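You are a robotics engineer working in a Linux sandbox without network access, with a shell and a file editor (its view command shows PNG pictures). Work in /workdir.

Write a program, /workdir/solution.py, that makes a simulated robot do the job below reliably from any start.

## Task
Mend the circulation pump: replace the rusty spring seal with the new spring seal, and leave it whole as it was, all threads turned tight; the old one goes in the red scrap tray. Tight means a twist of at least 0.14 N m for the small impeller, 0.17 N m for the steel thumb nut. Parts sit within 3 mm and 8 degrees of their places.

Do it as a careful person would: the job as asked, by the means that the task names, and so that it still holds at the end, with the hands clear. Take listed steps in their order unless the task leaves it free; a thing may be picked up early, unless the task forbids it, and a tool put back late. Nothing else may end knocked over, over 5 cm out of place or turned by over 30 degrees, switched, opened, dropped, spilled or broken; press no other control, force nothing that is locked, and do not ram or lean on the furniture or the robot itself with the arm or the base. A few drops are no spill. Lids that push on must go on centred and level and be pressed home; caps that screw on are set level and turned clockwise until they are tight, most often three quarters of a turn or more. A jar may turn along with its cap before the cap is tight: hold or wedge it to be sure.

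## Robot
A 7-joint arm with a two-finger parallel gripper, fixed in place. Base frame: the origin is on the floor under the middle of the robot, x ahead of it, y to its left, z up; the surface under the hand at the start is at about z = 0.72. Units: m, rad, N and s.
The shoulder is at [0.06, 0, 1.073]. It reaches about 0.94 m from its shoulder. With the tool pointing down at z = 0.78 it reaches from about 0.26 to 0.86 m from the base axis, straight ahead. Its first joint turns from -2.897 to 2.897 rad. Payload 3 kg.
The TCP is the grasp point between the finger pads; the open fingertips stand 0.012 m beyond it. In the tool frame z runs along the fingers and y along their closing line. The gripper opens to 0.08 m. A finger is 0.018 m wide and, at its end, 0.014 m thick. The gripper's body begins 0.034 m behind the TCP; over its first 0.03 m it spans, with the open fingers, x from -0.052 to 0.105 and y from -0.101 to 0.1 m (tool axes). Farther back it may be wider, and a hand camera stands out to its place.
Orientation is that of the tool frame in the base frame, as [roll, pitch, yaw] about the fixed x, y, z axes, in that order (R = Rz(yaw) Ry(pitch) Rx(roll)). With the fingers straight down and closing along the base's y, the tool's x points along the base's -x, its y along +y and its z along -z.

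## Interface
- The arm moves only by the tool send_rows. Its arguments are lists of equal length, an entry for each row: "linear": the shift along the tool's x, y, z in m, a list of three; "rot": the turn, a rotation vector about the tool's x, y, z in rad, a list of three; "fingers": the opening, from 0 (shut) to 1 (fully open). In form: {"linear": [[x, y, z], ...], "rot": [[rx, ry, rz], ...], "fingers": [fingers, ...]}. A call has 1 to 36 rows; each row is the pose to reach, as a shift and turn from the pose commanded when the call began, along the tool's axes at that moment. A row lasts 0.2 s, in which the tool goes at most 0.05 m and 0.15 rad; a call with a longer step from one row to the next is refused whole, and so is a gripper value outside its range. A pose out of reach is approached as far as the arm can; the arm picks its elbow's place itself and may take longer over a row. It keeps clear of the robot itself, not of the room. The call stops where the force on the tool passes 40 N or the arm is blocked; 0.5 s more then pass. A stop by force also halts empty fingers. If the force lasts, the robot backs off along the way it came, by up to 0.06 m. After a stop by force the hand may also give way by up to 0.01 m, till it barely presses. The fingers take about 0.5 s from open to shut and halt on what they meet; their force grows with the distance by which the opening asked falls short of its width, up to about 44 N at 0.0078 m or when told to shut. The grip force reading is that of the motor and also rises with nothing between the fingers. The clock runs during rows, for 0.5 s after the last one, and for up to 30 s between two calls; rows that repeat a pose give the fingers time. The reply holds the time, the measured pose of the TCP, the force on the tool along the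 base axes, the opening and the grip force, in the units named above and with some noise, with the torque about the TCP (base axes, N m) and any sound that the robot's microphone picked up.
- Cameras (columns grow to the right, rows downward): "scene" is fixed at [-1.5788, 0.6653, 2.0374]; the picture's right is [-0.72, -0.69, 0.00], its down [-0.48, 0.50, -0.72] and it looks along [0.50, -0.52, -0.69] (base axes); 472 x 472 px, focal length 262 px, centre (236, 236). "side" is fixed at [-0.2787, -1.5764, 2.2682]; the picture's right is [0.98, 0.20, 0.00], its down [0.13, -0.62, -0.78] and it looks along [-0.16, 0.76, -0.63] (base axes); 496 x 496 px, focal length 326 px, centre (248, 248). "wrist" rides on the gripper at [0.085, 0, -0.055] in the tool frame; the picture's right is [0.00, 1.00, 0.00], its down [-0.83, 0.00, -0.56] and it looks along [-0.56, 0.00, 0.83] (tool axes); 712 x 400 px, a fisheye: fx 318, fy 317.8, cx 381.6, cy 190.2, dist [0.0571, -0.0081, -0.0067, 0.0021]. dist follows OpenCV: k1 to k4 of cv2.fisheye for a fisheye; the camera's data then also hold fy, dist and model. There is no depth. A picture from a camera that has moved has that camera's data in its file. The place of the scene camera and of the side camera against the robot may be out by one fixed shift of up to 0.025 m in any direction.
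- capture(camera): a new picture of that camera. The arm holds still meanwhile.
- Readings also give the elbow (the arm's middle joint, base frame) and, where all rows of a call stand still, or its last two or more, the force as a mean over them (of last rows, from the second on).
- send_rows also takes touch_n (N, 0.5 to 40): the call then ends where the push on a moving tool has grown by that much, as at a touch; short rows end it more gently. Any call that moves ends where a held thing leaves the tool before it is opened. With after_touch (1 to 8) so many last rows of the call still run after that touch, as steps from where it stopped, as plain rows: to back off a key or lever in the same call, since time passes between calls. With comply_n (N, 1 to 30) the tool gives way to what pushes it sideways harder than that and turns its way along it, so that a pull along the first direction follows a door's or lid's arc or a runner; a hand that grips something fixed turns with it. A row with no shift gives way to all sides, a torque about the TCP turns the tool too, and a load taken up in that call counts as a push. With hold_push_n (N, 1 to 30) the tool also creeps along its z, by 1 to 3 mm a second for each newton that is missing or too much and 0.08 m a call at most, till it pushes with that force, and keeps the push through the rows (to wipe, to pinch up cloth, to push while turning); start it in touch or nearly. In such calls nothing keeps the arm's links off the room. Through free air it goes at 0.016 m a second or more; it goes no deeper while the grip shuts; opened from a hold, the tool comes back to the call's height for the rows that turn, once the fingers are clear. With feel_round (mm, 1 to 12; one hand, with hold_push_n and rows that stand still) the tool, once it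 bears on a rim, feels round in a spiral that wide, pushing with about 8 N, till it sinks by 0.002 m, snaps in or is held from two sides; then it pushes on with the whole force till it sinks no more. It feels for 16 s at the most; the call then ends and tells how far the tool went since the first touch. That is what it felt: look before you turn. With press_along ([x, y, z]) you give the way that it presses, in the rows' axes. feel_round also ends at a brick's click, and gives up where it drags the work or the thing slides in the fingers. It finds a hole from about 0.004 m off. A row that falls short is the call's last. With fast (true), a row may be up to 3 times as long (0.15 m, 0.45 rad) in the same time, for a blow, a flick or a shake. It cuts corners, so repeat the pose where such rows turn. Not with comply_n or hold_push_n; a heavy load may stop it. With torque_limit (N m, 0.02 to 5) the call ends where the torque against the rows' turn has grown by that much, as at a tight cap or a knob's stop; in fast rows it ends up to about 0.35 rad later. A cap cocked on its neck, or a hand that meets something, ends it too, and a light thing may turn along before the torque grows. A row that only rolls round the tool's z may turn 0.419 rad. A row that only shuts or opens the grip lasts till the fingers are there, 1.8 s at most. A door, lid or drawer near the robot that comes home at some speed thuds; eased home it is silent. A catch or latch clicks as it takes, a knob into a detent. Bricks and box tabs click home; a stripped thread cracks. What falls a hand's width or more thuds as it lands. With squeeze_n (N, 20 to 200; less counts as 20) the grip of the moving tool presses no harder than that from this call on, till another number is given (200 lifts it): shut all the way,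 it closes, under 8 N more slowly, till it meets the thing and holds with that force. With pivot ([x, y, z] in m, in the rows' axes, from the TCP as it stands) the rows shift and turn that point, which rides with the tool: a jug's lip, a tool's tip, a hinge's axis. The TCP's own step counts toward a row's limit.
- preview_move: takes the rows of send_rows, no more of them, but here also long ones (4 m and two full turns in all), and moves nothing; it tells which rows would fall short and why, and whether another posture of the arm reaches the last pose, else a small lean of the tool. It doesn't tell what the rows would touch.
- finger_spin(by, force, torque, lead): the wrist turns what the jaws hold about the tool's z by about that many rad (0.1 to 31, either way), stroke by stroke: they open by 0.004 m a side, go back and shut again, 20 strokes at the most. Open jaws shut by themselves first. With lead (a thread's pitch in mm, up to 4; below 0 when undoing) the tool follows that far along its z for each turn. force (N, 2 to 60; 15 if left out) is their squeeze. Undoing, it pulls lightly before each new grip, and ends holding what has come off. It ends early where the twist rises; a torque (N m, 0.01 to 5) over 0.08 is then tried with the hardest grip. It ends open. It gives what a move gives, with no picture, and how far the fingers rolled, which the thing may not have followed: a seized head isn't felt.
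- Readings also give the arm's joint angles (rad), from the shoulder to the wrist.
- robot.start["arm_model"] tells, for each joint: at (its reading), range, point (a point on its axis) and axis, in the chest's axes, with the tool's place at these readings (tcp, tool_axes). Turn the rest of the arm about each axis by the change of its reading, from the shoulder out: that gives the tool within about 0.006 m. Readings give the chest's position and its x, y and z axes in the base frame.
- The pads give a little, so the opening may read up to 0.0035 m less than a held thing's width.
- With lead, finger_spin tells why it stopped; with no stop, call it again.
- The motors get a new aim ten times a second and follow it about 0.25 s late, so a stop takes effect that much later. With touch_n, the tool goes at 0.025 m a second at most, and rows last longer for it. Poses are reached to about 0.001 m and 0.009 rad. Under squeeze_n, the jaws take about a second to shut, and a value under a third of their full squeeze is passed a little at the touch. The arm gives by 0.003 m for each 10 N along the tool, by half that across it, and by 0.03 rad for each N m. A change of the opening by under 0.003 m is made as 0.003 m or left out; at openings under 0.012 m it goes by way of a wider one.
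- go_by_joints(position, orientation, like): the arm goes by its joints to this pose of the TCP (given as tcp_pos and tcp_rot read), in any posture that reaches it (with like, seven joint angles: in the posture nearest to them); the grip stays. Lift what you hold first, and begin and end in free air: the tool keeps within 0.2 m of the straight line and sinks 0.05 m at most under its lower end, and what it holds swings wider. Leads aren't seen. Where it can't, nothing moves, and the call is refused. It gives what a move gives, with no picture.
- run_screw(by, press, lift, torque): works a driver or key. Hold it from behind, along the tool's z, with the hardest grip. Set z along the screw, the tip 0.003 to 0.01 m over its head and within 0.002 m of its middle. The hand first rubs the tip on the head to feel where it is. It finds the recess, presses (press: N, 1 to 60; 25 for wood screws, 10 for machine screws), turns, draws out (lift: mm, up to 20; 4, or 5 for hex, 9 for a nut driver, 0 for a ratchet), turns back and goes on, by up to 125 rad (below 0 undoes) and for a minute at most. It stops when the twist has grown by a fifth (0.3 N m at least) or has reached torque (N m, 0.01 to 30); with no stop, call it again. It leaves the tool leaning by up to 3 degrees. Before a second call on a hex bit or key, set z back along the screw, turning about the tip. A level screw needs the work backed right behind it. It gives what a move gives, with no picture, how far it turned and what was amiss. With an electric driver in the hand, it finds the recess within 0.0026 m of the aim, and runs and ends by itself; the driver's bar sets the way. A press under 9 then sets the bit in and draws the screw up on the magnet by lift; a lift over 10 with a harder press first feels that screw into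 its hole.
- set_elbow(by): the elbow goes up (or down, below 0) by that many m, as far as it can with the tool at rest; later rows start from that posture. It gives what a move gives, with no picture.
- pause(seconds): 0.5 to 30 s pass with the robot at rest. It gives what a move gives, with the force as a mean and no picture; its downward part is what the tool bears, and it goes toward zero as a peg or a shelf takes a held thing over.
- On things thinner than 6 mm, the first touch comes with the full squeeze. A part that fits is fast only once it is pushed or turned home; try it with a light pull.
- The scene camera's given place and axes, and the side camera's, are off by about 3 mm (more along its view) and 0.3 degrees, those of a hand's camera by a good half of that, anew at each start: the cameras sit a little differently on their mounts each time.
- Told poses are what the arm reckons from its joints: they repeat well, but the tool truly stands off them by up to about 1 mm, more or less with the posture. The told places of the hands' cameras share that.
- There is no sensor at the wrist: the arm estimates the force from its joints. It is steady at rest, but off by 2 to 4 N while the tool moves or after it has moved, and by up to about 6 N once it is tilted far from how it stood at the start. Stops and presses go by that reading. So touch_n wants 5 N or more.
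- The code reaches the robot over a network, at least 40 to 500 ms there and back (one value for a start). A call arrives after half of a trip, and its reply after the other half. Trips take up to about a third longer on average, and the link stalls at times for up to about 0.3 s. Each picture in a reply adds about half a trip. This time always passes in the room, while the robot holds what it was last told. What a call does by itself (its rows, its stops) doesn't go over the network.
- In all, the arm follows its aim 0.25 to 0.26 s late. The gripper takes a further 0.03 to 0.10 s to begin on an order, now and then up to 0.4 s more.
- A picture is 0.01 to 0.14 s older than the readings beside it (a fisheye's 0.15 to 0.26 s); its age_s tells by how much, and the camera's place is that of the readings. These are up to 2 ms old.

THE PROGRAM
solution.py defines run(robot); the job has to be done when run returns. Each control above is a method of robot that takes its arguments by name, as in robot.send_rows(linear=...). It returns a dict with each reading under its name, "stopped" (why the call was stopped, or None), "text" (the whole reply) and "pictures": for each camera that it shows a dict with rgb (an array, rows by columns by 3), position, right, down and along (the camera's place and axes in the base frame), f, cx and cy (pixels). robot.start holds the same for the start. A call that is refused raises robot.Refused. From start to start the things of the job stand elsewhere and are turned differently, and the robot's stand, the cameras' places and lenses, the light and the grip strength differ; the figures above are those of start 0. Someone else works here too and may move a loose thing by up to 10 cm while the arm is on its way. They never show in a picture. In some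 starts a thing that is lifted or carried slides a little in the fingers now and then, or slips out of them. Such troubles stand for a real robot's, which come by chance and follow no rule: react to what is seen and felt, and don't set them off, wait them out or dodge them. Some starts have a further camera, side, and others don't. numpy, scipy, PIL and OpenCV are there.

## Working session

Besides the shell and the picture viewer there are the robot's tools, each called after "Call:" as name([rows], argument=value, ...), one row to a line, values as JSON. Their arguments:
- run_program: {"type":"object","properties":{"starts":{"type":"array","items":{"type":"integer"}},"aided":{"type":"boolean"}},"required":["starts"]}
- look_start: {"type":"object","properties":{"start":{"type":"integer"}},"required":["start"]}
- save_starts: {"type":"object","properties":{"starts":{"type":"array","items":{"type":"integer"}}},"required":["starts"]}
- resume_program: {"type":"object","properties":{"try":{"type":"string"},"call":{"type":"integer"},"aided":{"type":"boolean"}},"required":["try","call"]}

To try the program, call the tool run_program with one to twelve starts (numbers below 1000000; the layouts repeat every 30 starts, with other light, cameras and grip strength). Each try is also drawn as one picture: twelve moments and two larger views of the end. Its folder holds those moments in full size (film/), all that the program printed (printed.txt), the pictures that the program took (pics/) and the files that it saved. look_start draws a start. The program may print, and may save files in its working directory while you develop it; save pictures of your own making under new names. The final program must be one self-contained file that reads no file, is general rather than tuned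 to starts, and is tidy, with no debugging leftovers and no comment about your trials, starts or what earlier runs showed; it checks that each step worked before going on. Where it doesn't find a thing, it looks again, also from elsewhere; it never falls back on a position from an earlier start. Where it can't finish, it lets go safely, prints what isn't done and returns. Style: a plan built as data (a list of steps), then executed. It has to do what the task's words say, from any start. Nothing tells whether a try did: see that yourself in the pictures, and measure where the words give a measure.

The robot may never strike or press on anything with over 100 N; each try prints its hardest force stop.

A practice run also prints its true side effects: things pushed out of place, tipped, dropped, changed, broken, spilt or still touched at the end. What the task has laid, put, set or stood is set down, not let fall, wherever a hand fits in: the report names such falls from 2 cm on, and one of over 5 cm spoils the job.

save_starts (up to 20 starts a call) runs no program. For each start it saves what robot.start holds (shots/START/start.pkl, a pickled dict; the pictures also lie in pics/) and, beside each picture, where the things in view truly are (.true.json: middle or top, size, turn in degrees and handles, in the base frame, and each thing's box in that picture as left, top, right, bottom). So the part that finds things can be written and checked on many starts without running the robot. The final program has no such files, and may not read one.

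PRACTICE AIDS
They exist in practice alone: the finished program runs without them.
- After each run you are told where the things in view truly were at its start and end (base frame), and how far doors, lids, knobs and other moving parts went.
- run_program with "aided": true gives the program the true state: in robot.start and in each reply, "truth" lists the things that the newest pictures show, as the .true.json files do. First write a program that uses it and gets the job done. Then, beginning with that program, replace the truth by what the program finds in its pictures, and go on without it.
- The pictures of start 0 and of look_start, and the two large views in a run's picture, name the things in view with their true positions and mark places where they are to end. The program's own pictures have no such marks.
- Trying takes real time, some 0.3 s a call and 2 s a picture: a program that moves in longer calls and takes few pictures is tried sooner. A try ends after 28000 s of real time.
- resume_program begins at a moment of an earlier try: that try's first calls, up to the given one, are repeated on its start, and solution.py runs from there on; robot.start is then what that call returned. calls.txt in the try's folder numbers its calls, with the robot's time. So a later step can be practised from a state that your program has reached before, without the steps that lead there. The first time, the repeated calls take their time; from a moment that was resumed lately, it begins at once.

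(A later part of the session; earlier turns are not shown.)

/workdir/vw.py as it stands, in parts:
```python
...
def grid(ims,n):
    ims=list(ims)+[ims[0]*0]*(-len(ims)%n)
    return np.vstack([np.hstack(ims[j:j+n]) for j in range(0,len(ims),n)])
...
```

```bash
cd /workdir && sed -n 335,420p runs/059_start210/calls.txt | tr '\n' ';'; echo; ls runs/059_start210/pics | grep png | tr '\n' ' '; cat sheet.py; cat build.sh; cat dev_wrap.py
```

```text
335 683.4 s send_rows;336 683.5 s capture;337 685.6 s send_rows;338 688.6 s send_rows;339 690.7 s send_rows;340 691.7 s send_rows;341 691.9 s capture;342 694.0 s send_rows;343 696.0 s send_rows;344 696.2 s capture;345 697.4 s send_rows;346 700.6 s send_rows;347 704.1 s send_rows;348 705.8 s send_rows;349 706.7 s send_rows;350 707.9 s send_rows;351 710.3 s send_rows;352 711.4 s send_rows;353 712.6 s send_rows;354 715.0 s send_rows;355 716.0 s send_rows;356 718.4 s send_rows;357 719.8 s send_rows;358 720.0 s capture;359 721.8 s send_rows;360 724.9 s send_rows;361 726.9 s send_rows;362 728.0 s send_rows;363 728.1 s capture;364 730.0 s send_rows;365 733.5 s send_rows;366 737.0 s send_rows;367 738.1 s send_rows;368 738.2 s capture;369 739.4 s send_rows;370 742.8 s send_rows;371 743.8 s send_rows;372 747.3 s send_rows;373 748.3 s send_rows;374 749.4 s send_rows;375 752.7 s send_rows;376 756.4 s send_rows;377 759.8 s send_rows;378 763.5 s send_rows;379 766.7 s send_rows;380 770.4 s send_rows;381 774.3 s send_rows;382 778.0 s send_rows;383 781.2 s send_rows;384 784.9 s send_rows;385 788.2 s send_rows;386 791.9 s send_rows;387 795.3 s send_rows;388 802.4 s send_rows;389 805.8 s send_rows;390 812.9 s send_rows;391 816.3 s send_rows;392 817.5 s send_rows;393 818.5 s send_rows;394 819.6 s send_rows;395 820.6 s send_rows;396 821.9 s send_rows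;397 825.1 s send_rows;398 826.2 s send_rows;399 827.7 s send_rows;400 830.4 s send_rows;401 831.8 s send_rows;402 832.0 s capture;403 833.7 s send_rows;404 836.8 s send_rows;405 838.9 s send_rows;406 839.9 s send_rows;407 840.0 s capture;408 842.0 s send_rows;409 844.8 s send_rows;410 845.8 s send_rows;411 846.0 s capture;412 847.1 s send_rows;413 850.5 s send_rows;414 851.6 s send_rows;415 855.0 s send_rows;416 856.1 s send_rows;417 857.1 s send_rows;418 860.4 s send_rows;419 864.0 s send_rows;420 867.5 s send_rows;
000_scene.png 000_side.png 000_wrist.png 001_wrist.png 003_wrist.png 006_wrist.png 008_wrist.png 011_wrist.png 013_wrist.png 062_wrist.png 069_wrist.png 114_wrist.png 121_wrist.png 161_wrist.png 168_wrist.png 181_wrist.png 187_wrist.png 201_wrist.png 208_wrist.png 234_wrist.png 241_wrist.png 252_wrist.png 259_wrist.png 262_wrist.png 265_wrist.png 271_wrist.png 275_wrist.png 291_wrist.png 296_wrist.png 300_wrist.png 350_wrist.png 356_wrist.png 360_wrist.png 375_wrist.png 383_wrist.png 388_wrist.png 391_wrist.png 406_wrist.png 411_wrist.png 416_wrist.png 453_wrist.png 458_wrist.png 462_wrist.png 498_wrist.png 503_wrist.png 506_wrist.png 593_wrist.png 595_wrist.png import sys,re,cv2,json,numpy as np,vw
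run,a,b=sys.argv[1],int(sys.argv[2]),int(sys.argv[3]); s=float(sys.argv[4]) if len(sys.argv)>4 else .5
caps=[int(l.split()[0]) for l in open(f'runs/{run}/calls.txt') if 'capture' in l]
import glob
files=sorted(glob.glob(f'runs/{run}/pics/*_wrist.png'))[1:]
ims=[]
for c,f in zip(caps,files):
    if a<=c<=b:
        im=cv2.resize(cv2.imread(f)[::-1,::-1],None,fx=s,fy=s,interpolation=cv2.INTER_AREA); im=vw.gamma(im,.85).copy()
        cv2.putText(im,f'{c} {f[-13:-10]}',(4,14),0,.5,(255,0,255),2); ims.append(im)
cv2.imwrite('v/sheet.png',vw.grid(ims,max(1,int(round(2/s))))); print(len(ims),len(caps),len(files))
#!/bin/bash
# usage: build.sh final | build.sh dev [RESUME] [LAST] [experiment file]
cd /workdir
cat src/[a-y]_*.py | python3 -c "
import sys,re
s=sys.stdin.read(); s=re.sub(r'\n+(# -{64})', r'\n\n\n\1', s); sys.stdout.write(s.rstrip('\n')+'\n')" > solution.py
if [ "$1" = dev ]; then
  printf "\nRESUME = ${2:-None}\nLAST = ${3:-None}\nEXPERIMENT = None\n" >> solution.py
  cat dev_wrap.py >> solution.py
  [ -n "$4" ] && cat $4 >> solution.py
fi
python3 -c "import ast;ast.parse(open('solution.py').read())"; python3 -m pyflakes solution.py 2>/dev/null | head; wc -l solution.py


# ================================================================ development only
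import pickle as _pickle, functools as _ft, time as _time, traceback as _tb, os as _os
_LOG = open("log.txt", "w")
_S = dict(n=0, t=0.0, depth=0, truth=None, m=None, views={})
def _log(s):
    _LOG.write(f"{_S['n']:4d} {_S['t']:6.1f} " + "  " * _S["depth"] + s + "\n"); _LOG.flush()
def _mm(a): return str(np.round(np.asarray(a, float) * 1000, 1).tolist()).replace(" ", "")
def _name(part):
    return next((k for k, v in _S["m"].parts.items() if v is part), "?")
_TN = {"nut": "nut", "housing": "housing", "wear ring": "wear", "impeller": "impeller", "rusty seal": "rusty", "new seal": "new"}
def _true(part, near):
    if not _S["truth"] or near is None: return ""
    key = next(v for k, v in _TN.items() if k in _name(part))
    c = [t for t in _S["truth"] if key in t["name"] and "centre" in t]
    if not c: return " (no truth)"
    t = min(c, key=lambda t: np.linalg.norm(np.array(t["centre"][:2]) - near[:2]))
    p = np.array([*t["centre"][:2], t["foot_top_z"][0]]); y = ""
    if key == "housing":
        p += 0.0035 * heading(np.radians(t["yaw"] + 90)); y = f" dyaw {np.degrees(wrap(near[3] - np.radians(t['yaw'] + 90))):.1f}"
    return f" est-true {_mm(near[:3] - p)} tilt {t['tilt']} yaw {t['yaw']}{y}"
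DROP = dict(per_m=0.0, most=0, rng=None, only=None)
def _maybe_drop(name, kw):
    m = _S["m"]
    if name != "send_rows" or not DROP["most"] or m is None or not m.hold or not m.arm.load or m.hold.part.fitted: return False
    if DROP["only"] and not any(k in _name(m.hold.part) for k in DROP["only"]): return False
    if DROP["rng"] is None: DROP["rng"] = np.random.default_rng(int(m.bench.pump[0] * 1e7) % 100000 + DROP.get("seed", 0))
    steps = np.linalg.norm(np.diff(np.vstack([[0, 0, 0], kw["linear"]]), axis=0), axis=1)
    hit = np.flatnonzero(DROP["rng"].random(len(steps)) < DROP["per_m"] * steps)
    if not len(hit): return False
    k = hit[0]; DROP["most"] -= 1
    for key in ("linear", "rot", "fingers"): kw[key] = list(kw[key][:k + 3])
    kw["fingers"][min(k + 1, len(kw["fingers"]) - 1):] = [(m.arm.load + 0.008) / 0.08] * (len(kw["fingers"]) - min(k + 1, len(kw["fingers"]) - 1))
    at = m.arm.aim + m.arm.aim_axes @ np.array(kw["linear"][k]); _S["drop"] = local(m.bench.pump, at + m.arm.aim_axes @ m.hold.offset)
    _log(f"DROP {_name(m.hold.part)} at {_mm(_S['drop'])}"); return True
class _Proxy:
    def __init__(s, r): s._r = r; s.start = r.start; s.Refused = r.Refused
    def __getattr__(s, name):
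        def call(**kw):
            cut = _maybe_drop(name, kw)
            try: rep = getattr(s._r, name)(**kw)
            except s.Refused as e:
                _S["n"] += 1; _log(f"!! REFUSED {name} {e}"); raise
            _S["n"] += 1
            if cut and not rep["stopped"]: rep = dict(rep, stopped="DROP: the held thing left the tool")
            if name == "capture":
                _S["truth"] = rep.get("truth"); a = _S["m"].arm
                _S["views"][_S["n"]] = dict(tcp=a.tcp, axes=a.axes, width=a.width, mount=_S["m"].mount, truth=rep.get("truth"), cam={k: v for k, v in rep["pictures"]["wrist"].items() if k != "rgb"})
                _pickle.dump(_S["views"], open("views.pkl", "wb")); _log("picture")
            else:
                _S["t"] = rep["time_s"]; o = {k: v for k, v in kw.items() if k not in ("linear", "rot", "fingers")}
                extra = [l for l in rep["text"].split("\n") if "reach" in l or "felt" in l or "feel" in l]
                _log(f". {len(kw.get('linear', []))}r d{_mm(kw['linear'][-1]) if 'linear' in kw else ''} rz{kw['rot'][-1][2] if 'rot' in kw else 0:.2f} f{kw['fingers'][-1] * 80 if 'fingers' in kw else 0:.0f} {o or ''} -> {_mm(rep['tcp_pos'])} w{rep['width'] * 1000:.1f} g{rep['grip_force']:.0f} F{np.round(rep['wrist_force']).astype(int).tolist()} Tz{rep['ft_torque'][2]:.2f} J7 {rep['joint angles'][6] + .785:.2f}"
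                     + (f" STOP {rep['stopped'][:70]}" if rep["stopped"] else "") + (f" HEARD {rep['heard']}" if rep.get("heard") else "") + (f" {extra}" if extra and not rep["stopped"] or "feel_round" in kw else ""))
            return rep
        return call
def _wrap(cls, name):
    f = getattr(cls, name)
    @_ft.wraps(f)
    def g(self, *a, **k):
        part = next((x for x in a if isinstance(x, Part)), None) or (getattr(self, "hold", None) and self.hold.part)
        _log(f"> {name} {_name(part) if part else ''}"); _S["depth"] += 1
        try: r = f(self, *a, **k)
        except Exception as e:
            _S["depth"] -= 1; _log(f"!! {name}: {type(e).__name__} {e}"); raise
        _S["depth"] -= 1; m = _S["m"]; s = ""
        if name == "choose_hand": s = f"uv {_mm(local(m.bench.pump, r[0]))} yaw {np.degrees(wrap(r[2] - m.bench.pump[3])):.0f} tilt {np.degrees(r[3]):.0f}"
        elif name in ("note_hold", "recheck_hold"): s = f"{r} offset {_mm(m.hold.offset)} seen {_mm(m.hold.seen) if m.hold.seen is not None else None} turn {np.degrees(wrap(m.hold.turn)):.1f}" + _true(part, m.held_pose())
        elif name == "plan_drag": s = f"aside {_mm(r[0] - part.pose[:3])} way {_mm(r[2])}"
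        elif name == "feel_top": s = f"{r * 1000:.1f} mm"
        elif name == "review": s = "; ".join(f"{_name(p)} {_mm(local(m.bench.pump, p.pose[:3]))}{np.degrees(p.pose[3:]).round() if tipped(p.pose) else ''}" + _true(p, p.pose) for p in r)
        elif name == "search": s = _mm(local(m.bench.pump, part.pose[:3])) + str(np.degrees(part.pose[3:]).round()) + _true(part, part.pose)
        elif name == "offer": s = f"{r} h {_mm(m.held_pose()[:3] - part.home[:3])}"
        elif name == "survey":
            s = f"pump {_mm(m.bench.pump[:3])} {np.degrees(m.bench.pump[3]):.1f} mount {_mm(m.mount)} span {_mm(m.bench.span)} tray {_mm(local(m.bench.pump, m.bench.tray[:3]))} seal {_mm(local(m.bench.pump, m.parts['new seal'].pose[:3]))} housing spot {_mm(local(m.bench.pump, m.parts['housing'].spot))}"
        elif r is not None and not isinstance(r, tuple): s = str(r)
        if s: _log(f"< {name} {s}")
        return r
    setattr(cls, name, g)
_steps = [(s.skill.__name__, s.part) for s in PLAN]
for _n in ("survey find_pump search search_tray choose_hand note_hold recheck_hold note_slip pick_up pick_out plan_drag drag_out draw_in set_down feel_top unscrew offer "
           "take_off park scrap put_on run_down resists tighten withdraw").split(): _wrap(Mechanic, _n)
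_wrap(Bench, "review")
PLAN = [Step(getattr(Mechanic, n), p) for n, p in _steps]
_KN = {k: v for k, v in globals().items() if isinstance(v, Kind)}
def _save(m, index):
    if m.bench is None or m.hold: return
    b = {k: v for k, v in vars(m.bench).items() if k not in ("parts", "flat", "cells", "backdrop", "rim_gap")}
    b["backdrop"], b["rim_gap"] = np.float32(m.bench.backdrop), np.float32(m.bench.rim_gap)
    st = dict(index=index, call=_S["n"], mount=m.mount, arm={k: v for k, v in vars(m.arm).items() if k != "robot"}, bench=b if index <= 1 else {"tray": m.bench.tray},
              parts={n: dict(home=p.home, pose=p.pose, fitted=p.fitted, fallen=p.fallen, spot=p.spot) for n, p in m.parts.items()})
    _S.setdefault("states", {})[index] = _pickle.loads(_pickle.dumps(st)); _pickle.dump(_S["states"], open("states.pkl", "wb"))
def _load(robot, folder, index):
    states = _pickle.load(open(f"/workdir/runs/{folder}/states.pkl", "rb")); st = states[index]
    m = Mechanic.__new__(Mechanic); m.robot, m.mount, m.hold, m.shunned = robot, st["mount"], None, []
    m.arm = Arm.__new__(Arm); vars(m.arm).update(st["arm"], robot=robot)
    b = m.bench = Bench.__new__(Bench); vars(b).update(states[1]["bench"]); b.tray = st["bench"]["tray"]
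    b.flat = b.CORNER + b.CELL * np.stack([*np.indices(b.SIZE), np.zeros(b.SIZE)], -1); b.cells = placed(b.pump, b.flat)
    m.parts = {n: Part(KINDS[n], **p) for n, p in st["parts"].items()}; b.parts = list(m.parts.values())
    m.view = type("V", (), dict(tcp=np.zeros(3)))
    _S["n"] = st["call"]; _S["states"] = {k: v for k, v in states.items() if k <= index}
    return m
def run(robot):
    robot = _Proxy(robot); first = RESUME[1] if RESUME else 0
    m = _S["m"] = _load(robot, *RESUME) if RESUME else Mechanic(robot)
    try:
        if EXPERIMENT: return EXPERIMENT(m)
        for index, step in list(enumerate(PLAN))[first:LAST]:
            _log(f"==== {index} {step}"); _save(m, index)
            if not m.perform(step):
                [m.perform(s) for s in RETREAT]; print("Not done from", index, step); return
        _save(m, index + 1); print(f"done, {_S['t']:.0f} s, cpu {_time.process_time():.0f}")
    except Exception:
        print(_tb.format_exc()[-1500:])
```

```bash
cd /workdir && ./build.sh dev None 20
```

```text
1681 solution.py
```

Call:
run_program(starts=[210], aided=true)

```text
start 210: the program ran to its end; ended at 752 s after 384 calls; force stops 0; side effects: none; picture: runs/060_start210/film.png
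truly, at the start (base frame, m): new spring seal middle [0.347, 0.446, 0.728], turned 7.0 degrees; small pump housing middle [0.553, 0.241, 0.828], turned -45.0 degrees; small impeller middle [0.555, 0.244, 0.823], turned -45.0 degrees; steel thumb nut middle [0.596, 0.285, 0.847], turned -45.0 degrees; steel thumb nut middle [0.498, 0.254, 0.847], turned -45.0 degrees; steel thumb nut middle [0.565, 0.187, 0.847], turned -45.0 degrees; red scrap tray top [0.265, 0.503, 0.724], turned 46.0 degrees; pump leaflet middle [0.63, 0.465, 0.853], turned -49.0 degrees
truly, at the end (base frame, m): wear ring middle [0.555, 0.244, 0.832], turned 129.0 degrees; small pump housing middle [0.553, 0.242, 0.828], turned -45.0 degrees; small impeller middle [0.555, 0.244, 0.823], turned -159.0 degrees; steel thumb nut middle [0.346, 0.38, 0.726], turned 122.0 degrees; steel thumb nut middle [0.406, 0.405, 0.726], turned -150.0 degrees; steel thumb nut middle [0.609, 0.117, 0.726], turned 115.0 degrees; rusty spring seal middle [0.265, 0.502, 0.732], turned 29.0 degrees; red scrap tray top [0.265, 0.503, 0.724], turned 46.0 degrees; pump leaflet middle [0.63, 0.465, 0.853], turned -49.0 degrees; red scrap tray middle [0.265, 0.503, 0.735], turned 46.0 degrees
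take off housing: the part has left the fingers
put on housing: the part has left the fingers
done, 752 s, cpu 29
```

```bash
cd /workdir && ./build.sh final && cmp solution.py final_058.py && echo restored && d=$(ls -d runs/*start210 | tail -1) && echo $d && sed -n '/==== 19/,$p' $d/log.txt | cut -c1-250; sed -n 1,140p src/a_model.py
```

```text
1562 solution.py
restored
runs/060_start210
 350  698.4 ==== 19 put on housing
 350  698.4 > put_on housing
 350  698.4   > pick_out housing
 350  698.4     > pick_up housing
 350  698.4       > choose_hand housing
 350  698.4       < choose_hand uv [-52.1,136.2,0.0] yaw -18 tilt 0
 351  699.9       . 2r d[-0.0,0.0,-14.2] rz-0.00 f34  -> [555.8,244.3,878.1] w34.1 g0 F[0, 2, 0] Tz0.00 J7 0.58
 352  701.5       . 5r d[52.6,136.1,-0.1] rz0.31 f51  -> [422.1,304.0,879.4] w51.2 g0 F[1, 1, -2] Tz-0.15 J7 1.08
 353  702.6       . 2r d[-0.0,-0.2,24.3] rz-0.00 f51  -> [422.3,304.2,854.6] w51.2 g0 F[0, 1, -1] Tz-0.13 J7 1.11
 354  702.6       picture
 354  702.6       > review 
 354  702.6       < review left nut [8.5,219.8,0.0] est-true [0.4,0.5,0.5] tilt 0 yaw -150.0; rear nut [-51.4,244.4,0.0] est-true [0.5,0.7,0.5] tilt 0 yaw 122.0; housing [-51.7,136.1,0.0] est-true [0.8,0.0,0.5] tilt 0 yaw -60.0 dyaw -0.3
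 354  702.6       > choose_hand housing
 354  702.6       < choose_hand uv [-51.7,136.1,0.0] yaw -18 tilt 0
 355  705.0       . 2r d[-0.4,-0.1,0.0] rz-0.00 f51  -> [423.1,303.6,854.7] w51.2 g0 F[0, 1, -1] Tz-0.12 J7 1.11
 356  708.0       . 12r d[-0.0,-0.1,52.1] rz-0.00 f51 {'touch_n': 6.0} -> [422.7,303.2,802.4] w51.2 g0 F[1, 2, 0] Tz-0.02 J7 1.20
 357  710.1       . 7r d[0.0,0.0,8.0] rz0.00 f51 {'touch_n': 6.0} -> [423.2,303.3,794.7] w51.2 g0 F[1, 2, 0] Tz-0.04 J7 1.21
 358  711.1       . 1r d[0.0,0.0,0.0] rz0.00 f33  -> [423.2,303.4,794.9] w39.7 g28 F[1, 2, 0] Tz-0.04 J7 1.21
 358  711.1       > note_hold housing
 359  711.1         picture
 359  711.1       < note_hold True offset [0.0,0.0,74.4] seen [0.2,0.4,74.4] turn 2.8 est-true [1.0,-0.5,0.5] tilt 0 yaw -60.0 dyaw -0.2
 359  711.1       > draw_in housing
 359  711.1   > offer housing
 360  713.2     . 5r d[-0.0,-0.0,-142.4] rz0.00 f33  -> [422.5,303.8,936.9] w31.6 g0 F[0, 1, 0] Tz-0.01 J7 1.00 STOP stopped in row 5: the held thing left the tool; the commanded pose is 
 360  713.2   !! offer: Slipped the part has left the fingers
 360  713.2 !! put_on: Slipped the part has left the fingers
 360  713.2 > note_slip housing
 361  714.3   . 2r d[0.0,0.0,-20.0] rz0.00 f51  -> [422.4,303.8,956.9] w50.8 g0 F[-1, 2, 0] Tz-0.01 J7 0.99
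 361  714.3   > search housing
 362  716.0     . 5r d[-0.0,0.1,16.4] rz-0.31 f51  -> [422.0,303.8,940.2] w50.8 g0 F[0, 2, 0] Tz0.00 J7 0.77
 363  716.0     picture
 363  716.0     > review 
 363  716.0     < review left nut [8.6,219.6,0.0] est-true [0.5,0.4,0.5] tilt 0 yaw -150.0; rear nut [-51.4,244.1,0.0] est-true [0.8,0.4,0.5] tilt 0 yaw 122.0
 363  716.0   < search [-11.7,126.5,0.0][61.] est-true [0.2,0.1,0.5] tilt 0 yaw -29.0 dyaw 0.1
 363  716.0 > put_on housing
 363  716.0   > pick_out housing
 363  716.0     > pick_up housing
 363  716.0       > choose_hand housing
 363  716.0       < choose_hand uv [-11.7,126.5,0.0] yaw 36 tilt 0
 364  720.1       . 7r d[-63.9,-10.0,70.1] rz-0.62 f51  -> [457.4,325.3,855.3] w50.8 g0 F[1, 1, 0] Tz-0.06 J7 0.23
 365  720.1       picture
 365  720.1       > review 
 365  720.1       < review left nut [8.3,219.5,0.0] est-true [0.4,0.2,0.5] tilt 0 yaw -150.0; rear nut [-51.4,243.7,0.0] est-true [1.0,0.1,0.5] tilt 0 yaw 122.0; housing [-11.9,126.5,0.0] est-true [0.1,0.0,0.5] tilt 0 yaw -29.0 dyaw 0.1
 365  720.1       > choose_hand housing
 365  720.1       < choose_hand uv [-11.9,126.5,0.0] yaw 36 tilt 0
 366  722.4       . 2r d[0.1,-0.1,0.2] rz-0.00 f51  -> [457.9,325.1,854.9] w50.8 g0 F[1, 2, 0] Tz-0.11 J7 0.23
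 367  725.4       . 12r d[-0.0,0.0,52.1] rz-0.00 f51 {'touch_n': 6.0} -> [457.7,325.5,802.2] w50.8 g0 F[1, 2, 0] Tz-0.02 J7 0.31
 368  727.4       . 7r d[0.0,0.0,8.0] rz0.00 f51 {'touch_n': 6.0} -> [457.8,325.2,794.5] w50.8 g0 F[0, 2, 0] Tz0.02 J7 0.32
 369  728.5       . 1r d[0.0,0.0,0.0] rz0.00 f33  -> [457.8,325.1,794.4] w39.7 g28 F[0, 1, 0] Tz0.04 J7 0.32
 369  728.5       > note_hold housing
 370  728.5         picture
 370  728.5       < note_hold True offset [-0.0,0.0,73.9] seen [-0.0,-0.1,73.9] turn -19.8 est-true [0.1,0.0,0.5] tilt 0 yaw -29.0 dyaw 0.1
 370  728.5       > draw_in housing
 370  728.5   > offer housing
 371  730.7     . 5r d[-0.0,-0.0,-141.9] rz-0.00 f33  -> [457.9,325.7,936.1] w39.7 g28 F[0, 2, -2] Tz0.06 J7 0.11
 372  732.8     . 7r d[64.9,-109.3,-2.1] rz0.28 f33  -> [555.4,243.5,937.9] w39.7 g28 F[0, 3, -2] Tz-0.06 J7 0.18
 372  732.8     > recheck_hold housing
 373  732.8       picture
 373  732.8     < recheck_hold True offset [-0.0,0.0,73.9] seen [-0.0,-0.1,73.9] turn -19.6 est-true [0.1,-0.2,1.0] tilt 0 yaw -45.0 dyaw 0.1
 374  734.1     . 2r d[-0.1,0.0,-0.2] rz0.01 f33  -> [555.3,243.6,938.4] w39.7 g28 F[0, 3, -2] Tz-0.05 J7 0.19
 375  737.4     . 13r d[0.0,0.0,59.0] rz0.00 f33 {'touch_n': 7.0} -> [555.6,244.3,879.4] w39.7 g28 F[0, 2, -1] Tz0.01 J7 0.24
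 376  741.0     . 16r d[0.0,0.0,22.0] rz-0.00 f33 {'touch_n': 7.0} -> [556.2,244.5,862.6] w39.7 g28 F[-1, 1, 3] Tz-0.04 J7 0.25 STOP stopped in row 15: the force on the tool changed by as much as was ask
 376  741.0   < offer True h [0.6,0.6,0.2]
 377  742.6   . 6r d[0.0,0.0,7.2] rz-0.00 f33 {'touch_n': 10.0} -> [556.2,244.5,862.6] w39.7 g28 F[0, 1, 1] Tz0.00 J7 0.25 STOP stopped in row 4: the force on the tool changed by as much as was aske
 378  743.6   . 1r d[0.0,0.0,0.0] rz0.00 f51  -> [556.2,244.5,862.6] w50.5 g0 F[0, 2, 0] Tz0.00 J7 0.25
 378  743.6   > feel_top housing
 379  744.8     . 2r d[-0.0,-0.0,-32.1] rz-0.00 f51  -> [555.8,244.0,894.7] w50.5 g0 F[0, 2, -1] Tz0.05 J7 0.22
 380  746.2     . 4r d[-0.0,0.0,-1.8] rz0.34 f24  -> [555.4,243.8,896.3] w23.6 g0 F[0, 2, -1] Tz-0.06 J7 0.55
 381  747.3     . 2r d[-0.1,-0.0,-0.1] rz-0.00 f24  -> [555.5,243.8,896.3] w23.6 g0 F[0, 1, -1] Tz-0.07 J7 0.55
 382  748.5     . 3r d[0.0,-0.0,9.9] rz-0.00 f24 {'touch_n': 10.0} -> [555.7,244.1,886.6] w23.6 g0 F[-1, 2, 0] Tz-0.02 J7 0.56
 383  750.9     . 11r d[0.0,0.0,14.0] rz-0.00 f24 {'touch_n': 10.0} -> [555.6,243.9,880.4] w23.6 g0 F[-1, 2, 1] Tz-0.08 J7 0.56 STOP stopped in row 9: the force on the tool changed by as much as was aske
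 384  751.9     . 2r d[-0.0,-0.0,-16.1] rz-0.00 f24  -> [555.4,243.8,895.9] w23.6 g0 F[0, 2, 0] Tz-0.11 J7 0.55
 384  751.9   < feel_top -0.1 mm
"""Mends the circulation pump: strips it, swaps the spring seal, builds it up and tightens it.

The wrist camera finds the pump and every loose part; touch confirms heights and twist.
Lengths are in m. A pose is [x, y, z, yaw] of a part's underside; a tipped part has a pitch too.
"""
from contextlib import suppress
from dataclasses import dataclass
from itertools import product
from typing import NamedTuple

import cv2
import numpy as np
from scipy import ndimage
from scipy.optimize import least_squares
from scipy.spatial.transform import Rotation

UP = np.array([0.0, 0.0, 1.0])
TABLE_GUESS = 0.72
FINGERTIP = 0.012
FULL_OPENING = 0.08


class Setback(Exception):
    """A step has gone wrong."""


class Cramped(Setback):
    """There is no room for the hand."""


class Slipped(Setback):
    """The held part has left the fingers."""


# ---------------------------------------------------------------- shapes

class Drum(NamedTuple):
    """An upright cylinder in a part's own frame; a plain one shows no edges while the part stands."""
    radius: float
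    bottom: float
    top: float
    bore: float = 0.0
    x: float = 0.0
    y: float = 0.0
    plain: bool = False


STUD_ANGLES = np.radians([125.0, -125.0, 0.0])
STUDS = 0.058 * np.c_[np.cos(STUD_ANGLES), np.sin(STUD_ANGLES)]

JIG = (Drum(0.049, 0, 0.074), Drum(0.005, 0, 0.099),
       *(Drum(0.009, 0.06, 0.068, 0, x, y) for x, y in STUDS),
       *(Drum(0.003, 0, 0.132, 0, x, y) for x, y in STUDS))
PLATE_HALF, PLATE_TOP = 0.068, 0.007
TRAY_HALF, TRAY_FLOOR, TRAY_RIM = np.array([0.06, 0.05]), 0.004, 0.03


class Kind(NamedTuple):
    """What is known of a sort of part. It is gripped by the first drum of its shape."""
    shape: tuple
    seat: float            # its underside over the table when it is fitted
    grip: float            # the TCP over its underside
    entry: float           # the height over the seat below which it may meet the pump
    face: tuple            # inner radius, outer radius and height of a face of even colour
    tint: tuple            # that face's lightness, redness and blueness against the table (from, to)
    feeler: float          # the opening at which the fingertips land on its top
    rest: float = 0.0      # the height over the seat at which its thread or push fit begins
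    turns: float = 0.0     # of its thread
    twist: float = 0.0     # N m that count as tight
    headroom: float = 0.0  # how much higher it is gripped to spin it down, lest the fingertips drag on it
    push: float = 7.0      # N with which it is pressed home
    keyed: bool = False    # its yaw matters
    tumbles: bool = False  # it may lie on its side after a fall
    one_way: bool = False  # or upside down, which for it is not the same as upright

    @property
    def width(self):
        return 2 * self.shape[0].radius

    @property
    def height(self):
        return self.shape[0].top

    @property
    def footprint(self):
        return max(drum.radius for drum in self.shape)

    @property
    def opening(self):
        return self.width + 0.01

    def grip_height(self, tilt):
        """The TCP over the underside, with the corners of tilted fingers clear of the ground."""
        return np.maximum(self.grip, 0.0015 + FINGERTIP * np.cos(tilt) + 0.0105 * abs(np.sin(tilt)))


NUT = Kind(shape=(Drum(0.0124, 0.005, 0.013, 0.0033), Drum(0.0075, 0, 0.005, 0.0033, plain=True)),
           seat=0.121, grip=0.0155, entry=0.011, face=(0.004, 0.011, 0.013),
           tint=((-1.0, 2), (-0.25, 0.05), (0.06, 0.45)), feeler=0.0, rest=0.0063, turns=6.1, twist=0.17,
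           tumbles=True, one_way=True)
HOUSING = Kind(shape=(Drum(0.0205, 0.054, 0.080, 0.0157), Drum(0.0452, 0, 0.054),
                      *(Drum(0.009, 0.047, 0.053, 0.004, x, y) for x, y in STUDS),
                      *(Drum(0.008, 0.047, 0.053, 0, 0.86 * x, 0.86 * y, True) for x, y in STUDS),
                      *(Drum(0.011, 0.018, 0.040, 0, x, 0, True) for x in (-0.046, -0.056, -0.066))),
               seat=0.068, grip=0.074, entry=0.064, face=(0.022, 0.043, 0.054),
               tint=((-4, -0.7), (-0.25, 0.25), (-0.1, 0.5)), feeler=0.024, push=10.0, keyed=True)
RING = Kind(shape=(Drum(0.0193, 0, 0.0084, 0.0155),),
            seat=0.1074, grip=0.0135, entry=0.011, face=(0.0155, 0.019, 0.0084),
            tint=((-1.5, 2), (0.0, 0.45), (-3, -0.25)), feeler=0.034)
IMPELLER = Kind(shape=(Drum(0.015, 0.0205, 0.031, 0.0115), Drum(0.0282, 0.0076, 0.019)),
                seat=0.087, grip=0.0335, entry=0.012, face=(0.017, 0.027, 0.02),
                tint=((-0.7, 2), (-0.15, 0.05), (0.035, 0.3)), feeler=0.013, rest=0.0045, turns=3.2, twist=0.14,
                headroom=0.0025)
NEW_SEAL = Kind(shape=(Drum(0.0113, 0, 0.016, 0.005),),
                seat=0.071, grip=0.0165, entry=0.028, face=(0.005, 0.0095, 0.016),
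                tint=((-1.2, 2), (-3, -0.13), (0.28, 3)), feeler=0.015, rest=0.016, push=22.0, tumbles=True)
OLD_SEAL = NEW_SEAL._replace(tint=((-4, -0.5), (-0.2, 0.5), (-0.4, 0.4)))


@dataclass(eq=False)
class Part:
    kind: Kind
    home: np.ndarray         # its pose in the whole pump
    pose: np.ndarray = None  # where it was last seen; None while it is held or lost
    fitted: bool = True      # it is on its stud, shaft or seat
    fallen: bool = False     # it may not be upright
    spot: np.ndarray = None  # a place on the table that is kept for it


def heading(angle):
    """The level unit vector(s) at this angle from the base's x."""
    return np.stack([np.cos(angle), np.sin(angle), np.zeros_like(angle)], -1)


def wrap(angle):
    return (angle + np.pi) % (2 * np.pi) - np.pi


def tipped(pose):
    return len(pose) > 4
```

```bash
cd /workdir && sed -n 296,346p runs/059_start210/calls.txt | tr '\n' ';'; echo; python3 sheet.py 059_start210 300 346 0.67; sed -n '/==== 18/,/==== 19/p' runs/060_start210/log.txt | cut -c1-200
```

```text
296 623.3 s send_rows;297 624.4 s send_rows;298 625.2 s send_rows;299 626.3 s send_rows;300 627.2 s send_rows;301 629.7 s send_rows;302 631.1 s send_rows;303 632.8 s send_rows;304 634.2 s send_rows;305 634.4 s capture;306 636.3 s send_rows;307 639.3 s send_rows;308 641.4 s send_rows;309 642.4 s send_rows;310 642.6 s capture;311 644.5 s send_rows;312 649.8 s send_rows;313 650.8 s send_rows;314 651.0 s capture;315 652.1 s send_rows;316 653.4 s send_rows;317 656.8 s send_rows;318 658.1 s send_rows;319 659.1 s send_rows;320 660.3 s send_rows;321 661.5 s send_rows;322 662.6 s send_rows;323 663.8 s send_rows;324 666.3 s send_rows;325 667.3 s send_rows;326 668.8 s send_rows;327 670.4 s send_rows;328 671.5 s send_rows;329 671.6 s capture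;330 673.8 s send_rows;331 676.8 s send_rows;332 678.9 s send_rows;333 679.7 s send_rows;334 681.1 s send_rows;335 683.4 s send_rows;336 683.5 s capture;337 685.6 s send_rows;338 688.6 s send_rows;339 690.7 s send_rows;340 691.7 s send_rows;341 691.9 s capture;342 694.0 s send_rows;343 696.0 s send_rows;344 696.2 s capture;345 697.4 s send_rows;346 700.6 s send_rows;
7 45 45
 323  657.7 ==== 18 put on wear ring
 323  657.7 > put_on wear ring
 323  657.7   > pick_out wear ring
 323  657.7     > pick_up wear ring
 323  657.7       > choose_hand wear ring
 323  657.7       < choose_hand uv [32.2,-140.4,0.0] yaw 156 tilt 0
 324  659.2       . 2r d[-0.0,-0.0,-23.5] rz0.00 f40  -> [554.7,243.8,863.8] w40.0 g0 F[0, 1, -2] Tz-0.08 J7 -2.18
 325  660.9       . 5r d[47.3,136.3,-0.0] rz0.32 f49  -> [677.6,168.5,864.5] w49.0 g0 F[0, 2, 0] Tz-0.02 J7 -2.11
 326  662.3       . 4r d[-0.1,0.3,70.5] rz0.00 f49  -> [678.2,167.9,794.1] w49.0 g0 F[0, 1, -1] Tz0.00 J7 -2.07
 327  662.3       picture
 327  662.3       > review 
 327  662.3       < review right nut [-50.8,-128.2,0.0] est-true [1.1,0.3,0.5] tilt 0 yaw 115.0; wear ring [33.0,-140.7,0.0] est-true [1.3,-0.4,0.5] tilt 0 yaw -75.0
 327  662.3       > choose_hand wear ring
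 327  662.3       < choose_hand uv [33.0,-140.7,0.0] yaw 156 tilt 0
 328  664.4       . 2r d[0.6,0.1,0.0] rz0.00 f49  -> [678.2,167.8,794.2] w49.0 g0 F[0, 1, -1] Tz0.01 J7 -2.07
 329  667.4       . 12r d[0.0,-0.0,52.1] rz0.00 f49 {'touch_n': 6.0} -> [678.9,167.6,741.9] w49.0 g0 F[0, 2, -1] Tz0.08 J7 -2.04
 330  669.5       . 7r d[-0.0,0.0,8.0] rz0.00 f49 {'touch_n': 6.0} -> [678.6,167.7,734.3] w49.0 g0 F[0, 2, -1] Tz0.08 J7 -2.03
 331  670.5       . 1r d[0.0,0.0,0.0] rz0.00 f31  -> [678.7,167.6,733.8] w38.1 g34 F[0, 2, -1] Tz0.09 J7 -2.03
 331  670.5       > note_hold wear ring
 332  670.5         picture
 332  670.5       < note_hold True offset [-0.4,-0.0,13.3] seen [-1.3,0.4,13.3] turn 159.2 est-true [1.4,0.5,0.5] tilt 0 yaw -75.0
 332  670.5       > draw_in wear ring
 332  670.5   > offer wear ring
 333  672.6     . 5r d[0.0,-0.0,-144.5] rz0.00 f31  -> [678.0,168.4,879.1] w38.1 g35 F[0, 2, 0] Tz-0.07 J7 -2.12
 334  677.9     . 23r d[-87.9,-114.5,0.2] rz2.72 f31  -> [555.8,243.6,877.8] w38.1 g34 F[0, 1, 0] Tz0.05 J7 0.57
 335  678.9     . 2r d[0.1,0.1,14.1] rz0.00 f31  -> [555.1,244.0,864.1] w38.1 g34 F[0, 1, 0] Tz-0.02 J7 0.58
 335  678.9     > recheck_hold wear ring
 336  678.9       picture
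 336  678.9     < recheck_hold True offset [-0.4,-0.0,12.8] seen [-1.3,0.4,12.8] turn 159.2 est-true [-0.6,-0.8,1.3] tilt 0 yaw 129.0
 337  680.2     . 2r d[0.0,-0.1,0.5] rz0.00 f31  -> [555.9,243.9,863.7] w38.1 g34 F[1, 1, 0] Tz0.02 J7 0.59
 338  681.2     . 2r d[0.4,0.2,0.0] rz-0.00 f31  -> [555.9,243.8,863.7] w38.1 g34 F[0, 2, 0] Tz0.03 J7 0.59
 339  682.3     . 2r d[0.4,0.2,0.0] rz-0.00 f31  -> [554.5,243.0,863.6] w38.1 g35 F[1, 1, 0] Tz0.01 J7 0.59
 340  683.5     . 3r d[-0.0,0.0,5.9] rz-0.00 f31 {'touch_n': 7.0} -> [554.5,243.1,857.2] w38.1 g34 F[1, 1, 0] Tz0.07 J7 0.59
 341  687.1     . 16r d[0.0,0.0,22.0] rz0.00 f31 {'touch_n': 7.0} -> [554.4,243.1,841.2] w38.1 g34 F[0, 2, 2] Tz0.01 J7 0.60 STOP stopped in row 15: the force on the tool changed by as much as was ask
 341  687.1   < offer True h [-0.9,-0.6,0.5]
 342  688.6   . 6r d[0.0,0.0,6.3] rz0.00 f31 {'touch_n': 7.0} -> [554.4,243.0,841.1] w38.1 g35 F[0, 2, 1] Tz-0.03 J7 0.60 STOP stopped in row 4: the force on the tool changed by as much as was aske
 343  689.6   . 1r d[0.0,0.0,0.0] rz0.00 f49  -> [554.4,243.0,841.1] w49.0 g0 F[0, 2, 0] Tz-0.05 J7 0.60
 343  689.6   > feel_top wear ring
 344  690.8     . 2r d[-0.0,-0.0,-23.4] rz0.00 f49  -> [554.5,242.9,864.4] w49.0 g0 F[0, 2, 0] Tz0.02 J7 0.58
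 345  691.8     . 2r d[-1.1,-0.1,-0.0] rz-0.00 f34  -> [555.5,243.3,864.2] w34.1 g0 F[0, 2, -1] Tz0.00 J7 0.58
 346  692.9     . 2r d[-0.1,0.1,0.1] rz0.00 f34  -> [555.5,243.4,864.2] w34.1 g0 F[0, 2, -1] Tz0.00 J7 0.58
 347  693.9     . 2r d[-0.3,0.2,-0.1] rz0.00 f34  -> [555.8,244.3,864.3] w34.1 g0 F[0, 2, 0] Tz-0.04 J7 0.59
 348  695.2     . 3r d[0.0,-0.0,8.8] rz-0.00 f34 {'touch_n': 7.0} -> [556.1,244.5,855.7] w34.1 g0 F[0, 2, 0] Tz-0.05 J7 0.59
 349  697.3     . 11r d[0.0,0.0,14.0] rz0.00 f34 {'touch_n': 7.0} -> [556.3,244.8,848.1] w34.1 g0 F[0, 2, 0] Tz0.08 J7 0.60 STOP stopped in row 7: the force on the tool changed by as much as was aske
 350  698.4     . 2r d[-0.0,-0.0,-16.2] rz0.00 f34  -> [556.0,244.4,864.2] w34.1 g0 F[0, 2, 0] Tz-0.01 J7 0.59
 350  698.4   < feel_top -0.2 mm
 350  698.4 ==== 19 put on housing
```

View /workdir/v/sheet.png

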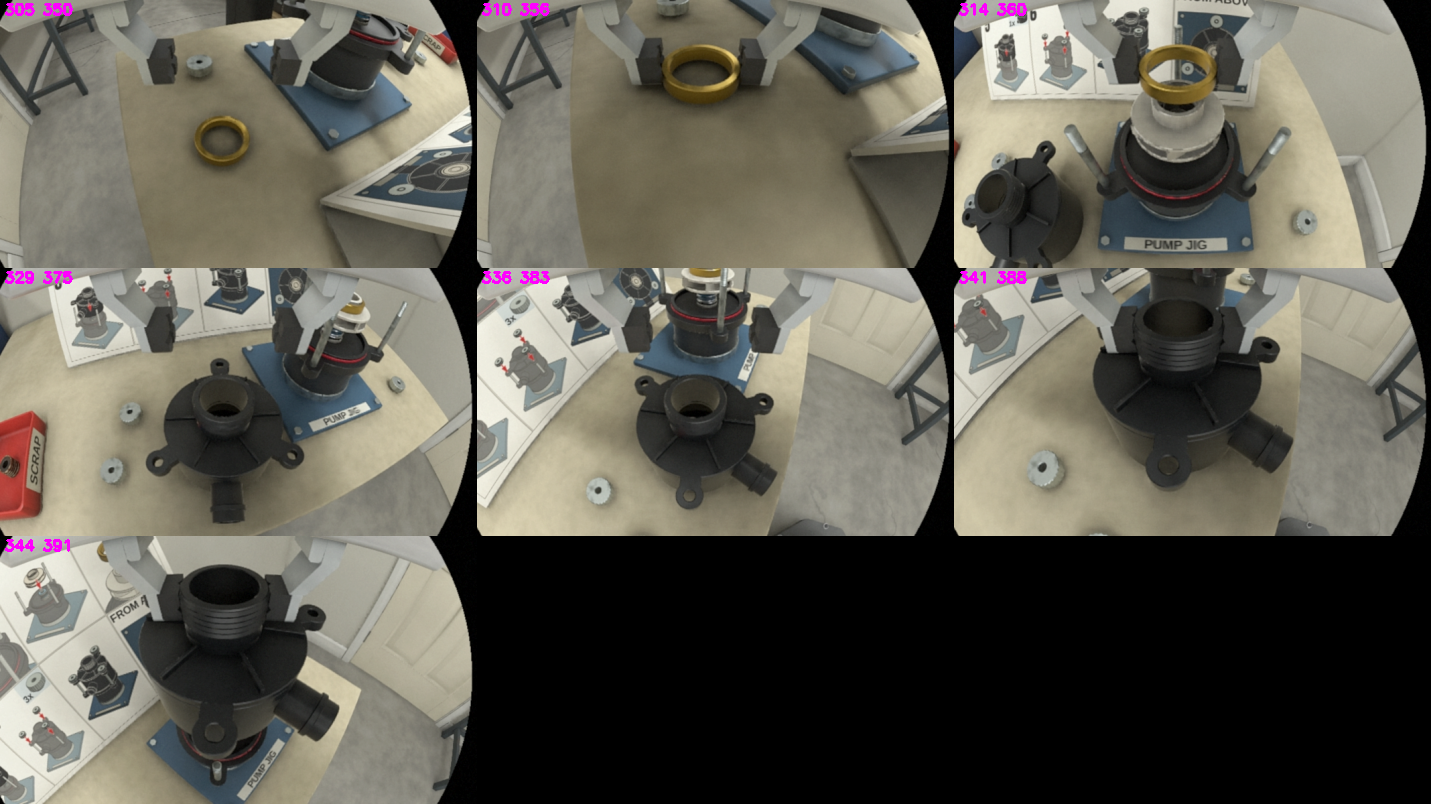

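```bash
cd /workdir && cat > solution.py <<'EOF'
def run(robot):
    print(robot.start["text"])
    print({k: robot.start[k] for k in ("tcp_pos", "tcp_rot", "wrist_force", "ft_torque", "width", "grip_force", "stopped")})
    r = robot.capture(camera="wrist")
    for t in r.get("truth", []):
        print(t)
EOF
```

```text
(no output)
```

Call:
resume_program(try="059_start210", call=333, aided=true)

```text
start 210: the program ran to its end; ended at 680 s after 1 calls; force stops 1, the hardest at 40 N; side effects: we housing is still touched; picture: runs/061_start210/film.png
truly, at the start (base frame, m): new spring seal middle [0.347, 0.446, 0.728], turned 7.0 degrees; small pump housing middle [0.553, 0.241, 0.828], turned -45.0 degrees; small impeller middle [0.555, 0.244, 0.823], turned -45.0 degrees; steel thumb nut middle [0.596, 0.285, 0.847], turned -45.0 degrees; steel thumb nut middle [0.498, 0.254, 0.847], turned -45.0 degrees; steel thumb nut middle [0.565, 0.187, 0.847], turned -45.0 degrees; red scrap tray top [0.265, 0.503, 0.724], turned 46.0 degrees; pump leaflet middle [0.63, 0.465, 0.853], turned -49.0 degrees
truly, at the end (base frame, m): new spring seal middle [0.555, 0.244, 0.799], turned 55.0 degrees; small pump housing middle [0.419, 0.302, 0.76], turned -60.0 degrees; steel thumb nut middle [0.346, 0.38, 0.726], turned 120.0 degrees; steel thumb nut middle [0.406, 0.405, 0.726], turned -140.0 degrees; steel thumb nut middle [0.609, 0.117, 0.726], turned 116.0 degrees; rusty spring seal middle [0.267, 0.504, 0.732], turned 23.0 degrees; red scrap tray top [0.265, 0.503, 0.724], turned 46.0 degrees; pump leaflet middle [0.63, 0.465, 0.853], turned -49.0 degrees; red scrap tray middle [0.265, 0.503, 0.735], turned 46.0 degrees
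time_s: 679.7
tcp_pos: [0.4229, 0.3038, 0.795]
tcp_rot: [-3.136, -0.003, -2.67]
wrist_force: [0.6, 1.0, -0.6]
mean force: [0.03, 0.25, 2.25]
ft_torque: [-0.14, 0.11, 0.06]
width: 0.0477
grip_force: 5.0
joint angles: [0.38, 0.372, 0.269, 2.459, -0.305, 0.342, 0.449]
elbow: [0.227, 0.09, 1.3382]
joints allow a turn about the tool's z of: [2.618, -4.712]
chest position: [0.0001, 0.0001, 1.0731]
chest axes: [[1.0, 0.0, 0.0], [0.0, 1.0, 0.0001], [0.0, -0.0001, 1.0]]
stops so far: 1, the hardest at 40 N
stopped in row 1: the force on the tool passed its limit at 40 N (the readings are from after the stop); the commanded pose is now the measured one
{'tcp_pos': [0.4229, 0.3038, 0.795], 'tcp_rot': [-3.136, -0.003, -2.67], 'wrist_force': [0.6, 1.0, -0.6], 'ft_torque': [-0.14, 0.11, 0.06], 'width': 0.0477, 'grip_force': 5.0, 'stopped': 'stopped in row 1: the force on the tool passed its limit at 40 N (the readings are from after the stop); the commanded pose is now the measured one'}
{'name': 'new spring seal', 'centre': [0.555, 0.244, 0.799], 'size': [0.023, 0.023, 0.016], 'yaw': 55.0, 'tilt': 0, 'foot_top_z': [0.791, 0.807]}
{'name': 'small pump housing', 'centre': [0.419, 0.302, 0.76], 'size': [0.113, 0.141, 0.08], 'yaw': -60.0, 'tilt': 0, 'foot_top_z': [0.72, 0.8]}
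{'name': 'steel thumb nut', 'centre': [0.346, 0.38, 0.726], 'size': [0.025, 0.025, 0.013], 'yaw': 120.0, 'tilt': 0, 'foot_top_z': [0.72, 0.733]}
{'name': 'steel thumb nut', 'centre': [0.406, 0.405, 0.726], 'size': [0.025, 0.025, 0.013], 'yaw': -140.0, 'tilt': 0, 'foot_top_z': [0.72, 0.733]}
{'name': 'steel thumb nut', 'centre': [0.609, 0.117, 0.726], 'size': [0.025, 0.025, 0.013], 'yaw': 116.0, 'tilt': 0, 'foot_top_z': [0.72, 0.733]}
{'name': 'rusty spring seal', 'centre': [0.267, 0.504, 0.732], 'size': [0.023, 0.023, 0.016], 'yaw': 23.0, 'tilt': 0, 'foot_top_z': [0.724, 0.74]}
{'name': 'red scrap tray', 'top': [0.265, 0.503, 0.724], 'size': [0.11, 0.09], 'yaw': 46.0}
{'name': 'pump leaflet', 'centre': [0.63, 0.465, 0.853], 'size': [0.42, 0.193, 0.265], 'yaw': -49.0, 'tilt': 0, 'foot_top_z': [0.72, 0.985]}
{'name': 'red scrap tray', 'centre': [0.265, 0.503, 0.735], 'size': [0.12, 0.1, 0.03], 'yaw': 46.0, 'tilt': 0, 'foot_top_z': [0.72, 0.75]}
```

```bash
cd /workdir && ./build.sh final && cmp solution.py final_058.py && echo restored && ls -d runs/06* && ls runs/061*/pics | tail -5
```

```text
1562 solution.py
restored
runs/060_start210
runs/061_start210
382_wrist.json
382_wrist.png
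```

View /workdir/runs/061_start210/pics/382_wrist.png

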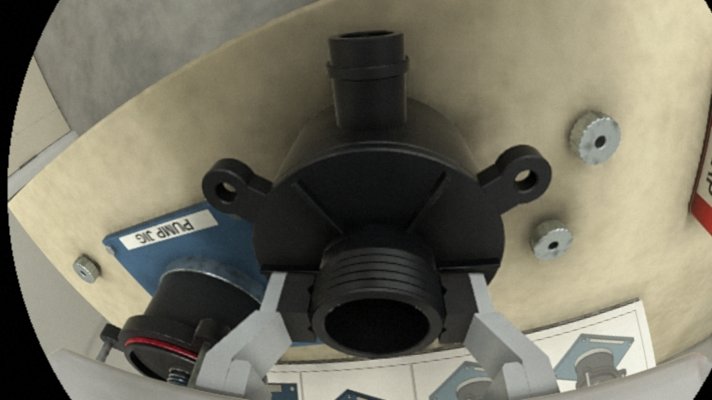

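```bash
cd /workdir && python3 - <<'EOF'
import glob,cv2,numpy as np,vw
ims=[]
for d in sorted(glob.glob('runs/059_start*')):
    f=sorted(glob.glob(d+'/pics/*_wrist.png'))
    a=cv2.imread(f[-1])[::-1,::-1]; b=cv2.imread(f[-2])[::-1,::-1]
    a=cv2.resize(a[40:330,150:520],None,fx=.62,fy=.62,interpolation=cv2.INTER_AREA)
    b=cv2.resize(b[40:330,150:520],None,fx=.62,fy=.62,interpolation=cv2.INTER_AREA)
    im=np.hstack([a,b]).copy(); cv2.putText(im,d[-3:],(4,14),0,.5,(255,0,255),2); ims.append(im)
cv2.imwrite('v/ends.png',vw.grid(ims,3))
EOF
```

```text
(no output)
```

View /workdir/v/ends.png

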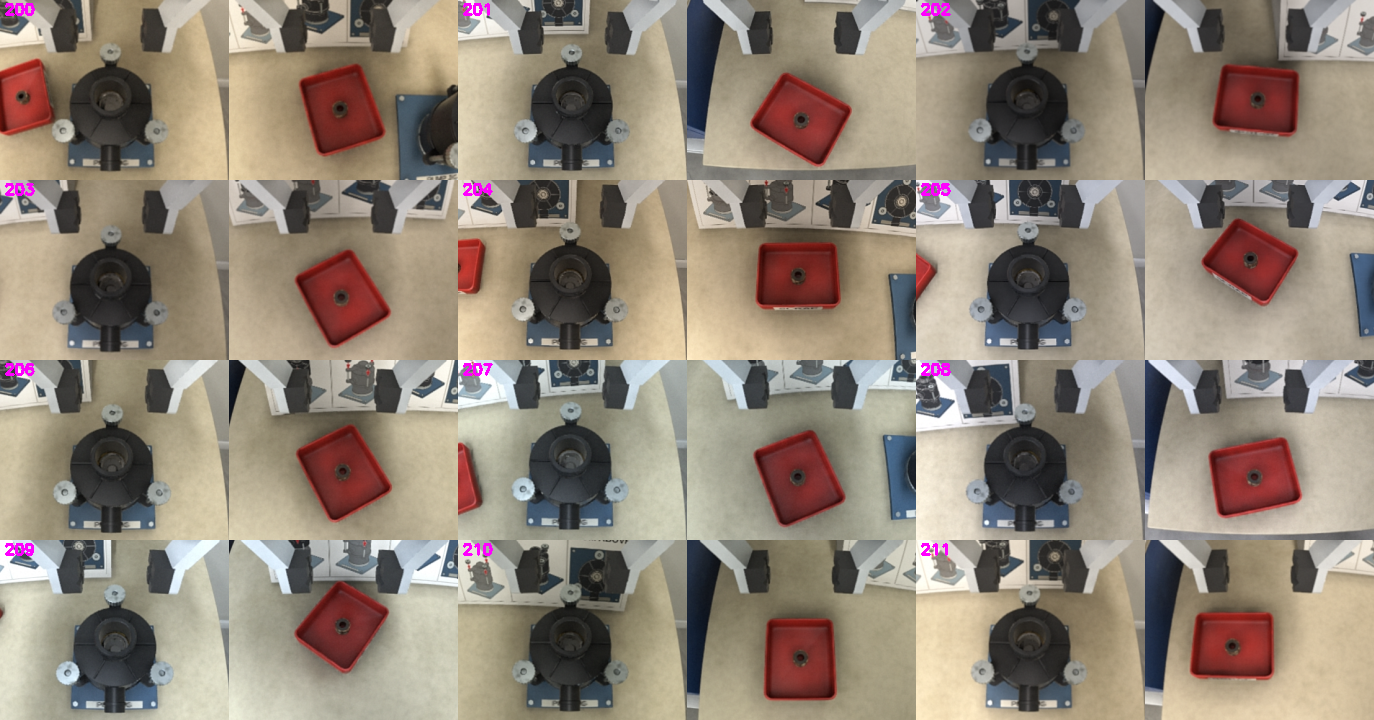

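```bash
cd /workdir && cmp solution.py final_058.py && echo same && grep -n -i -E "open\(|pickle|truth|imwrite|imread|debug|TODO|start [0-9]|trial|earlier run" solution.py; grep -n "^import\|^from\|print(" solution.py
```

```text
same
6:from contextlib import suppress
7:from dataclasses import dataclass
8:from itertools import product
9:from typing import NamedTuple
11:import cv2
12:import numpy as np
13:from scipy import ndimage
14:from scipy.optimize import least_squares
15:from scipy.spatial.transform import Rotation
85:    def footprint(self):
1521:                print(f"{step}: {setback}")
1560:            print("Not done:", "; ".join(map(str, PLAN[index:])))
1562:    print("The pump is mended, and the rusty seal is in the scrap tray.")
```

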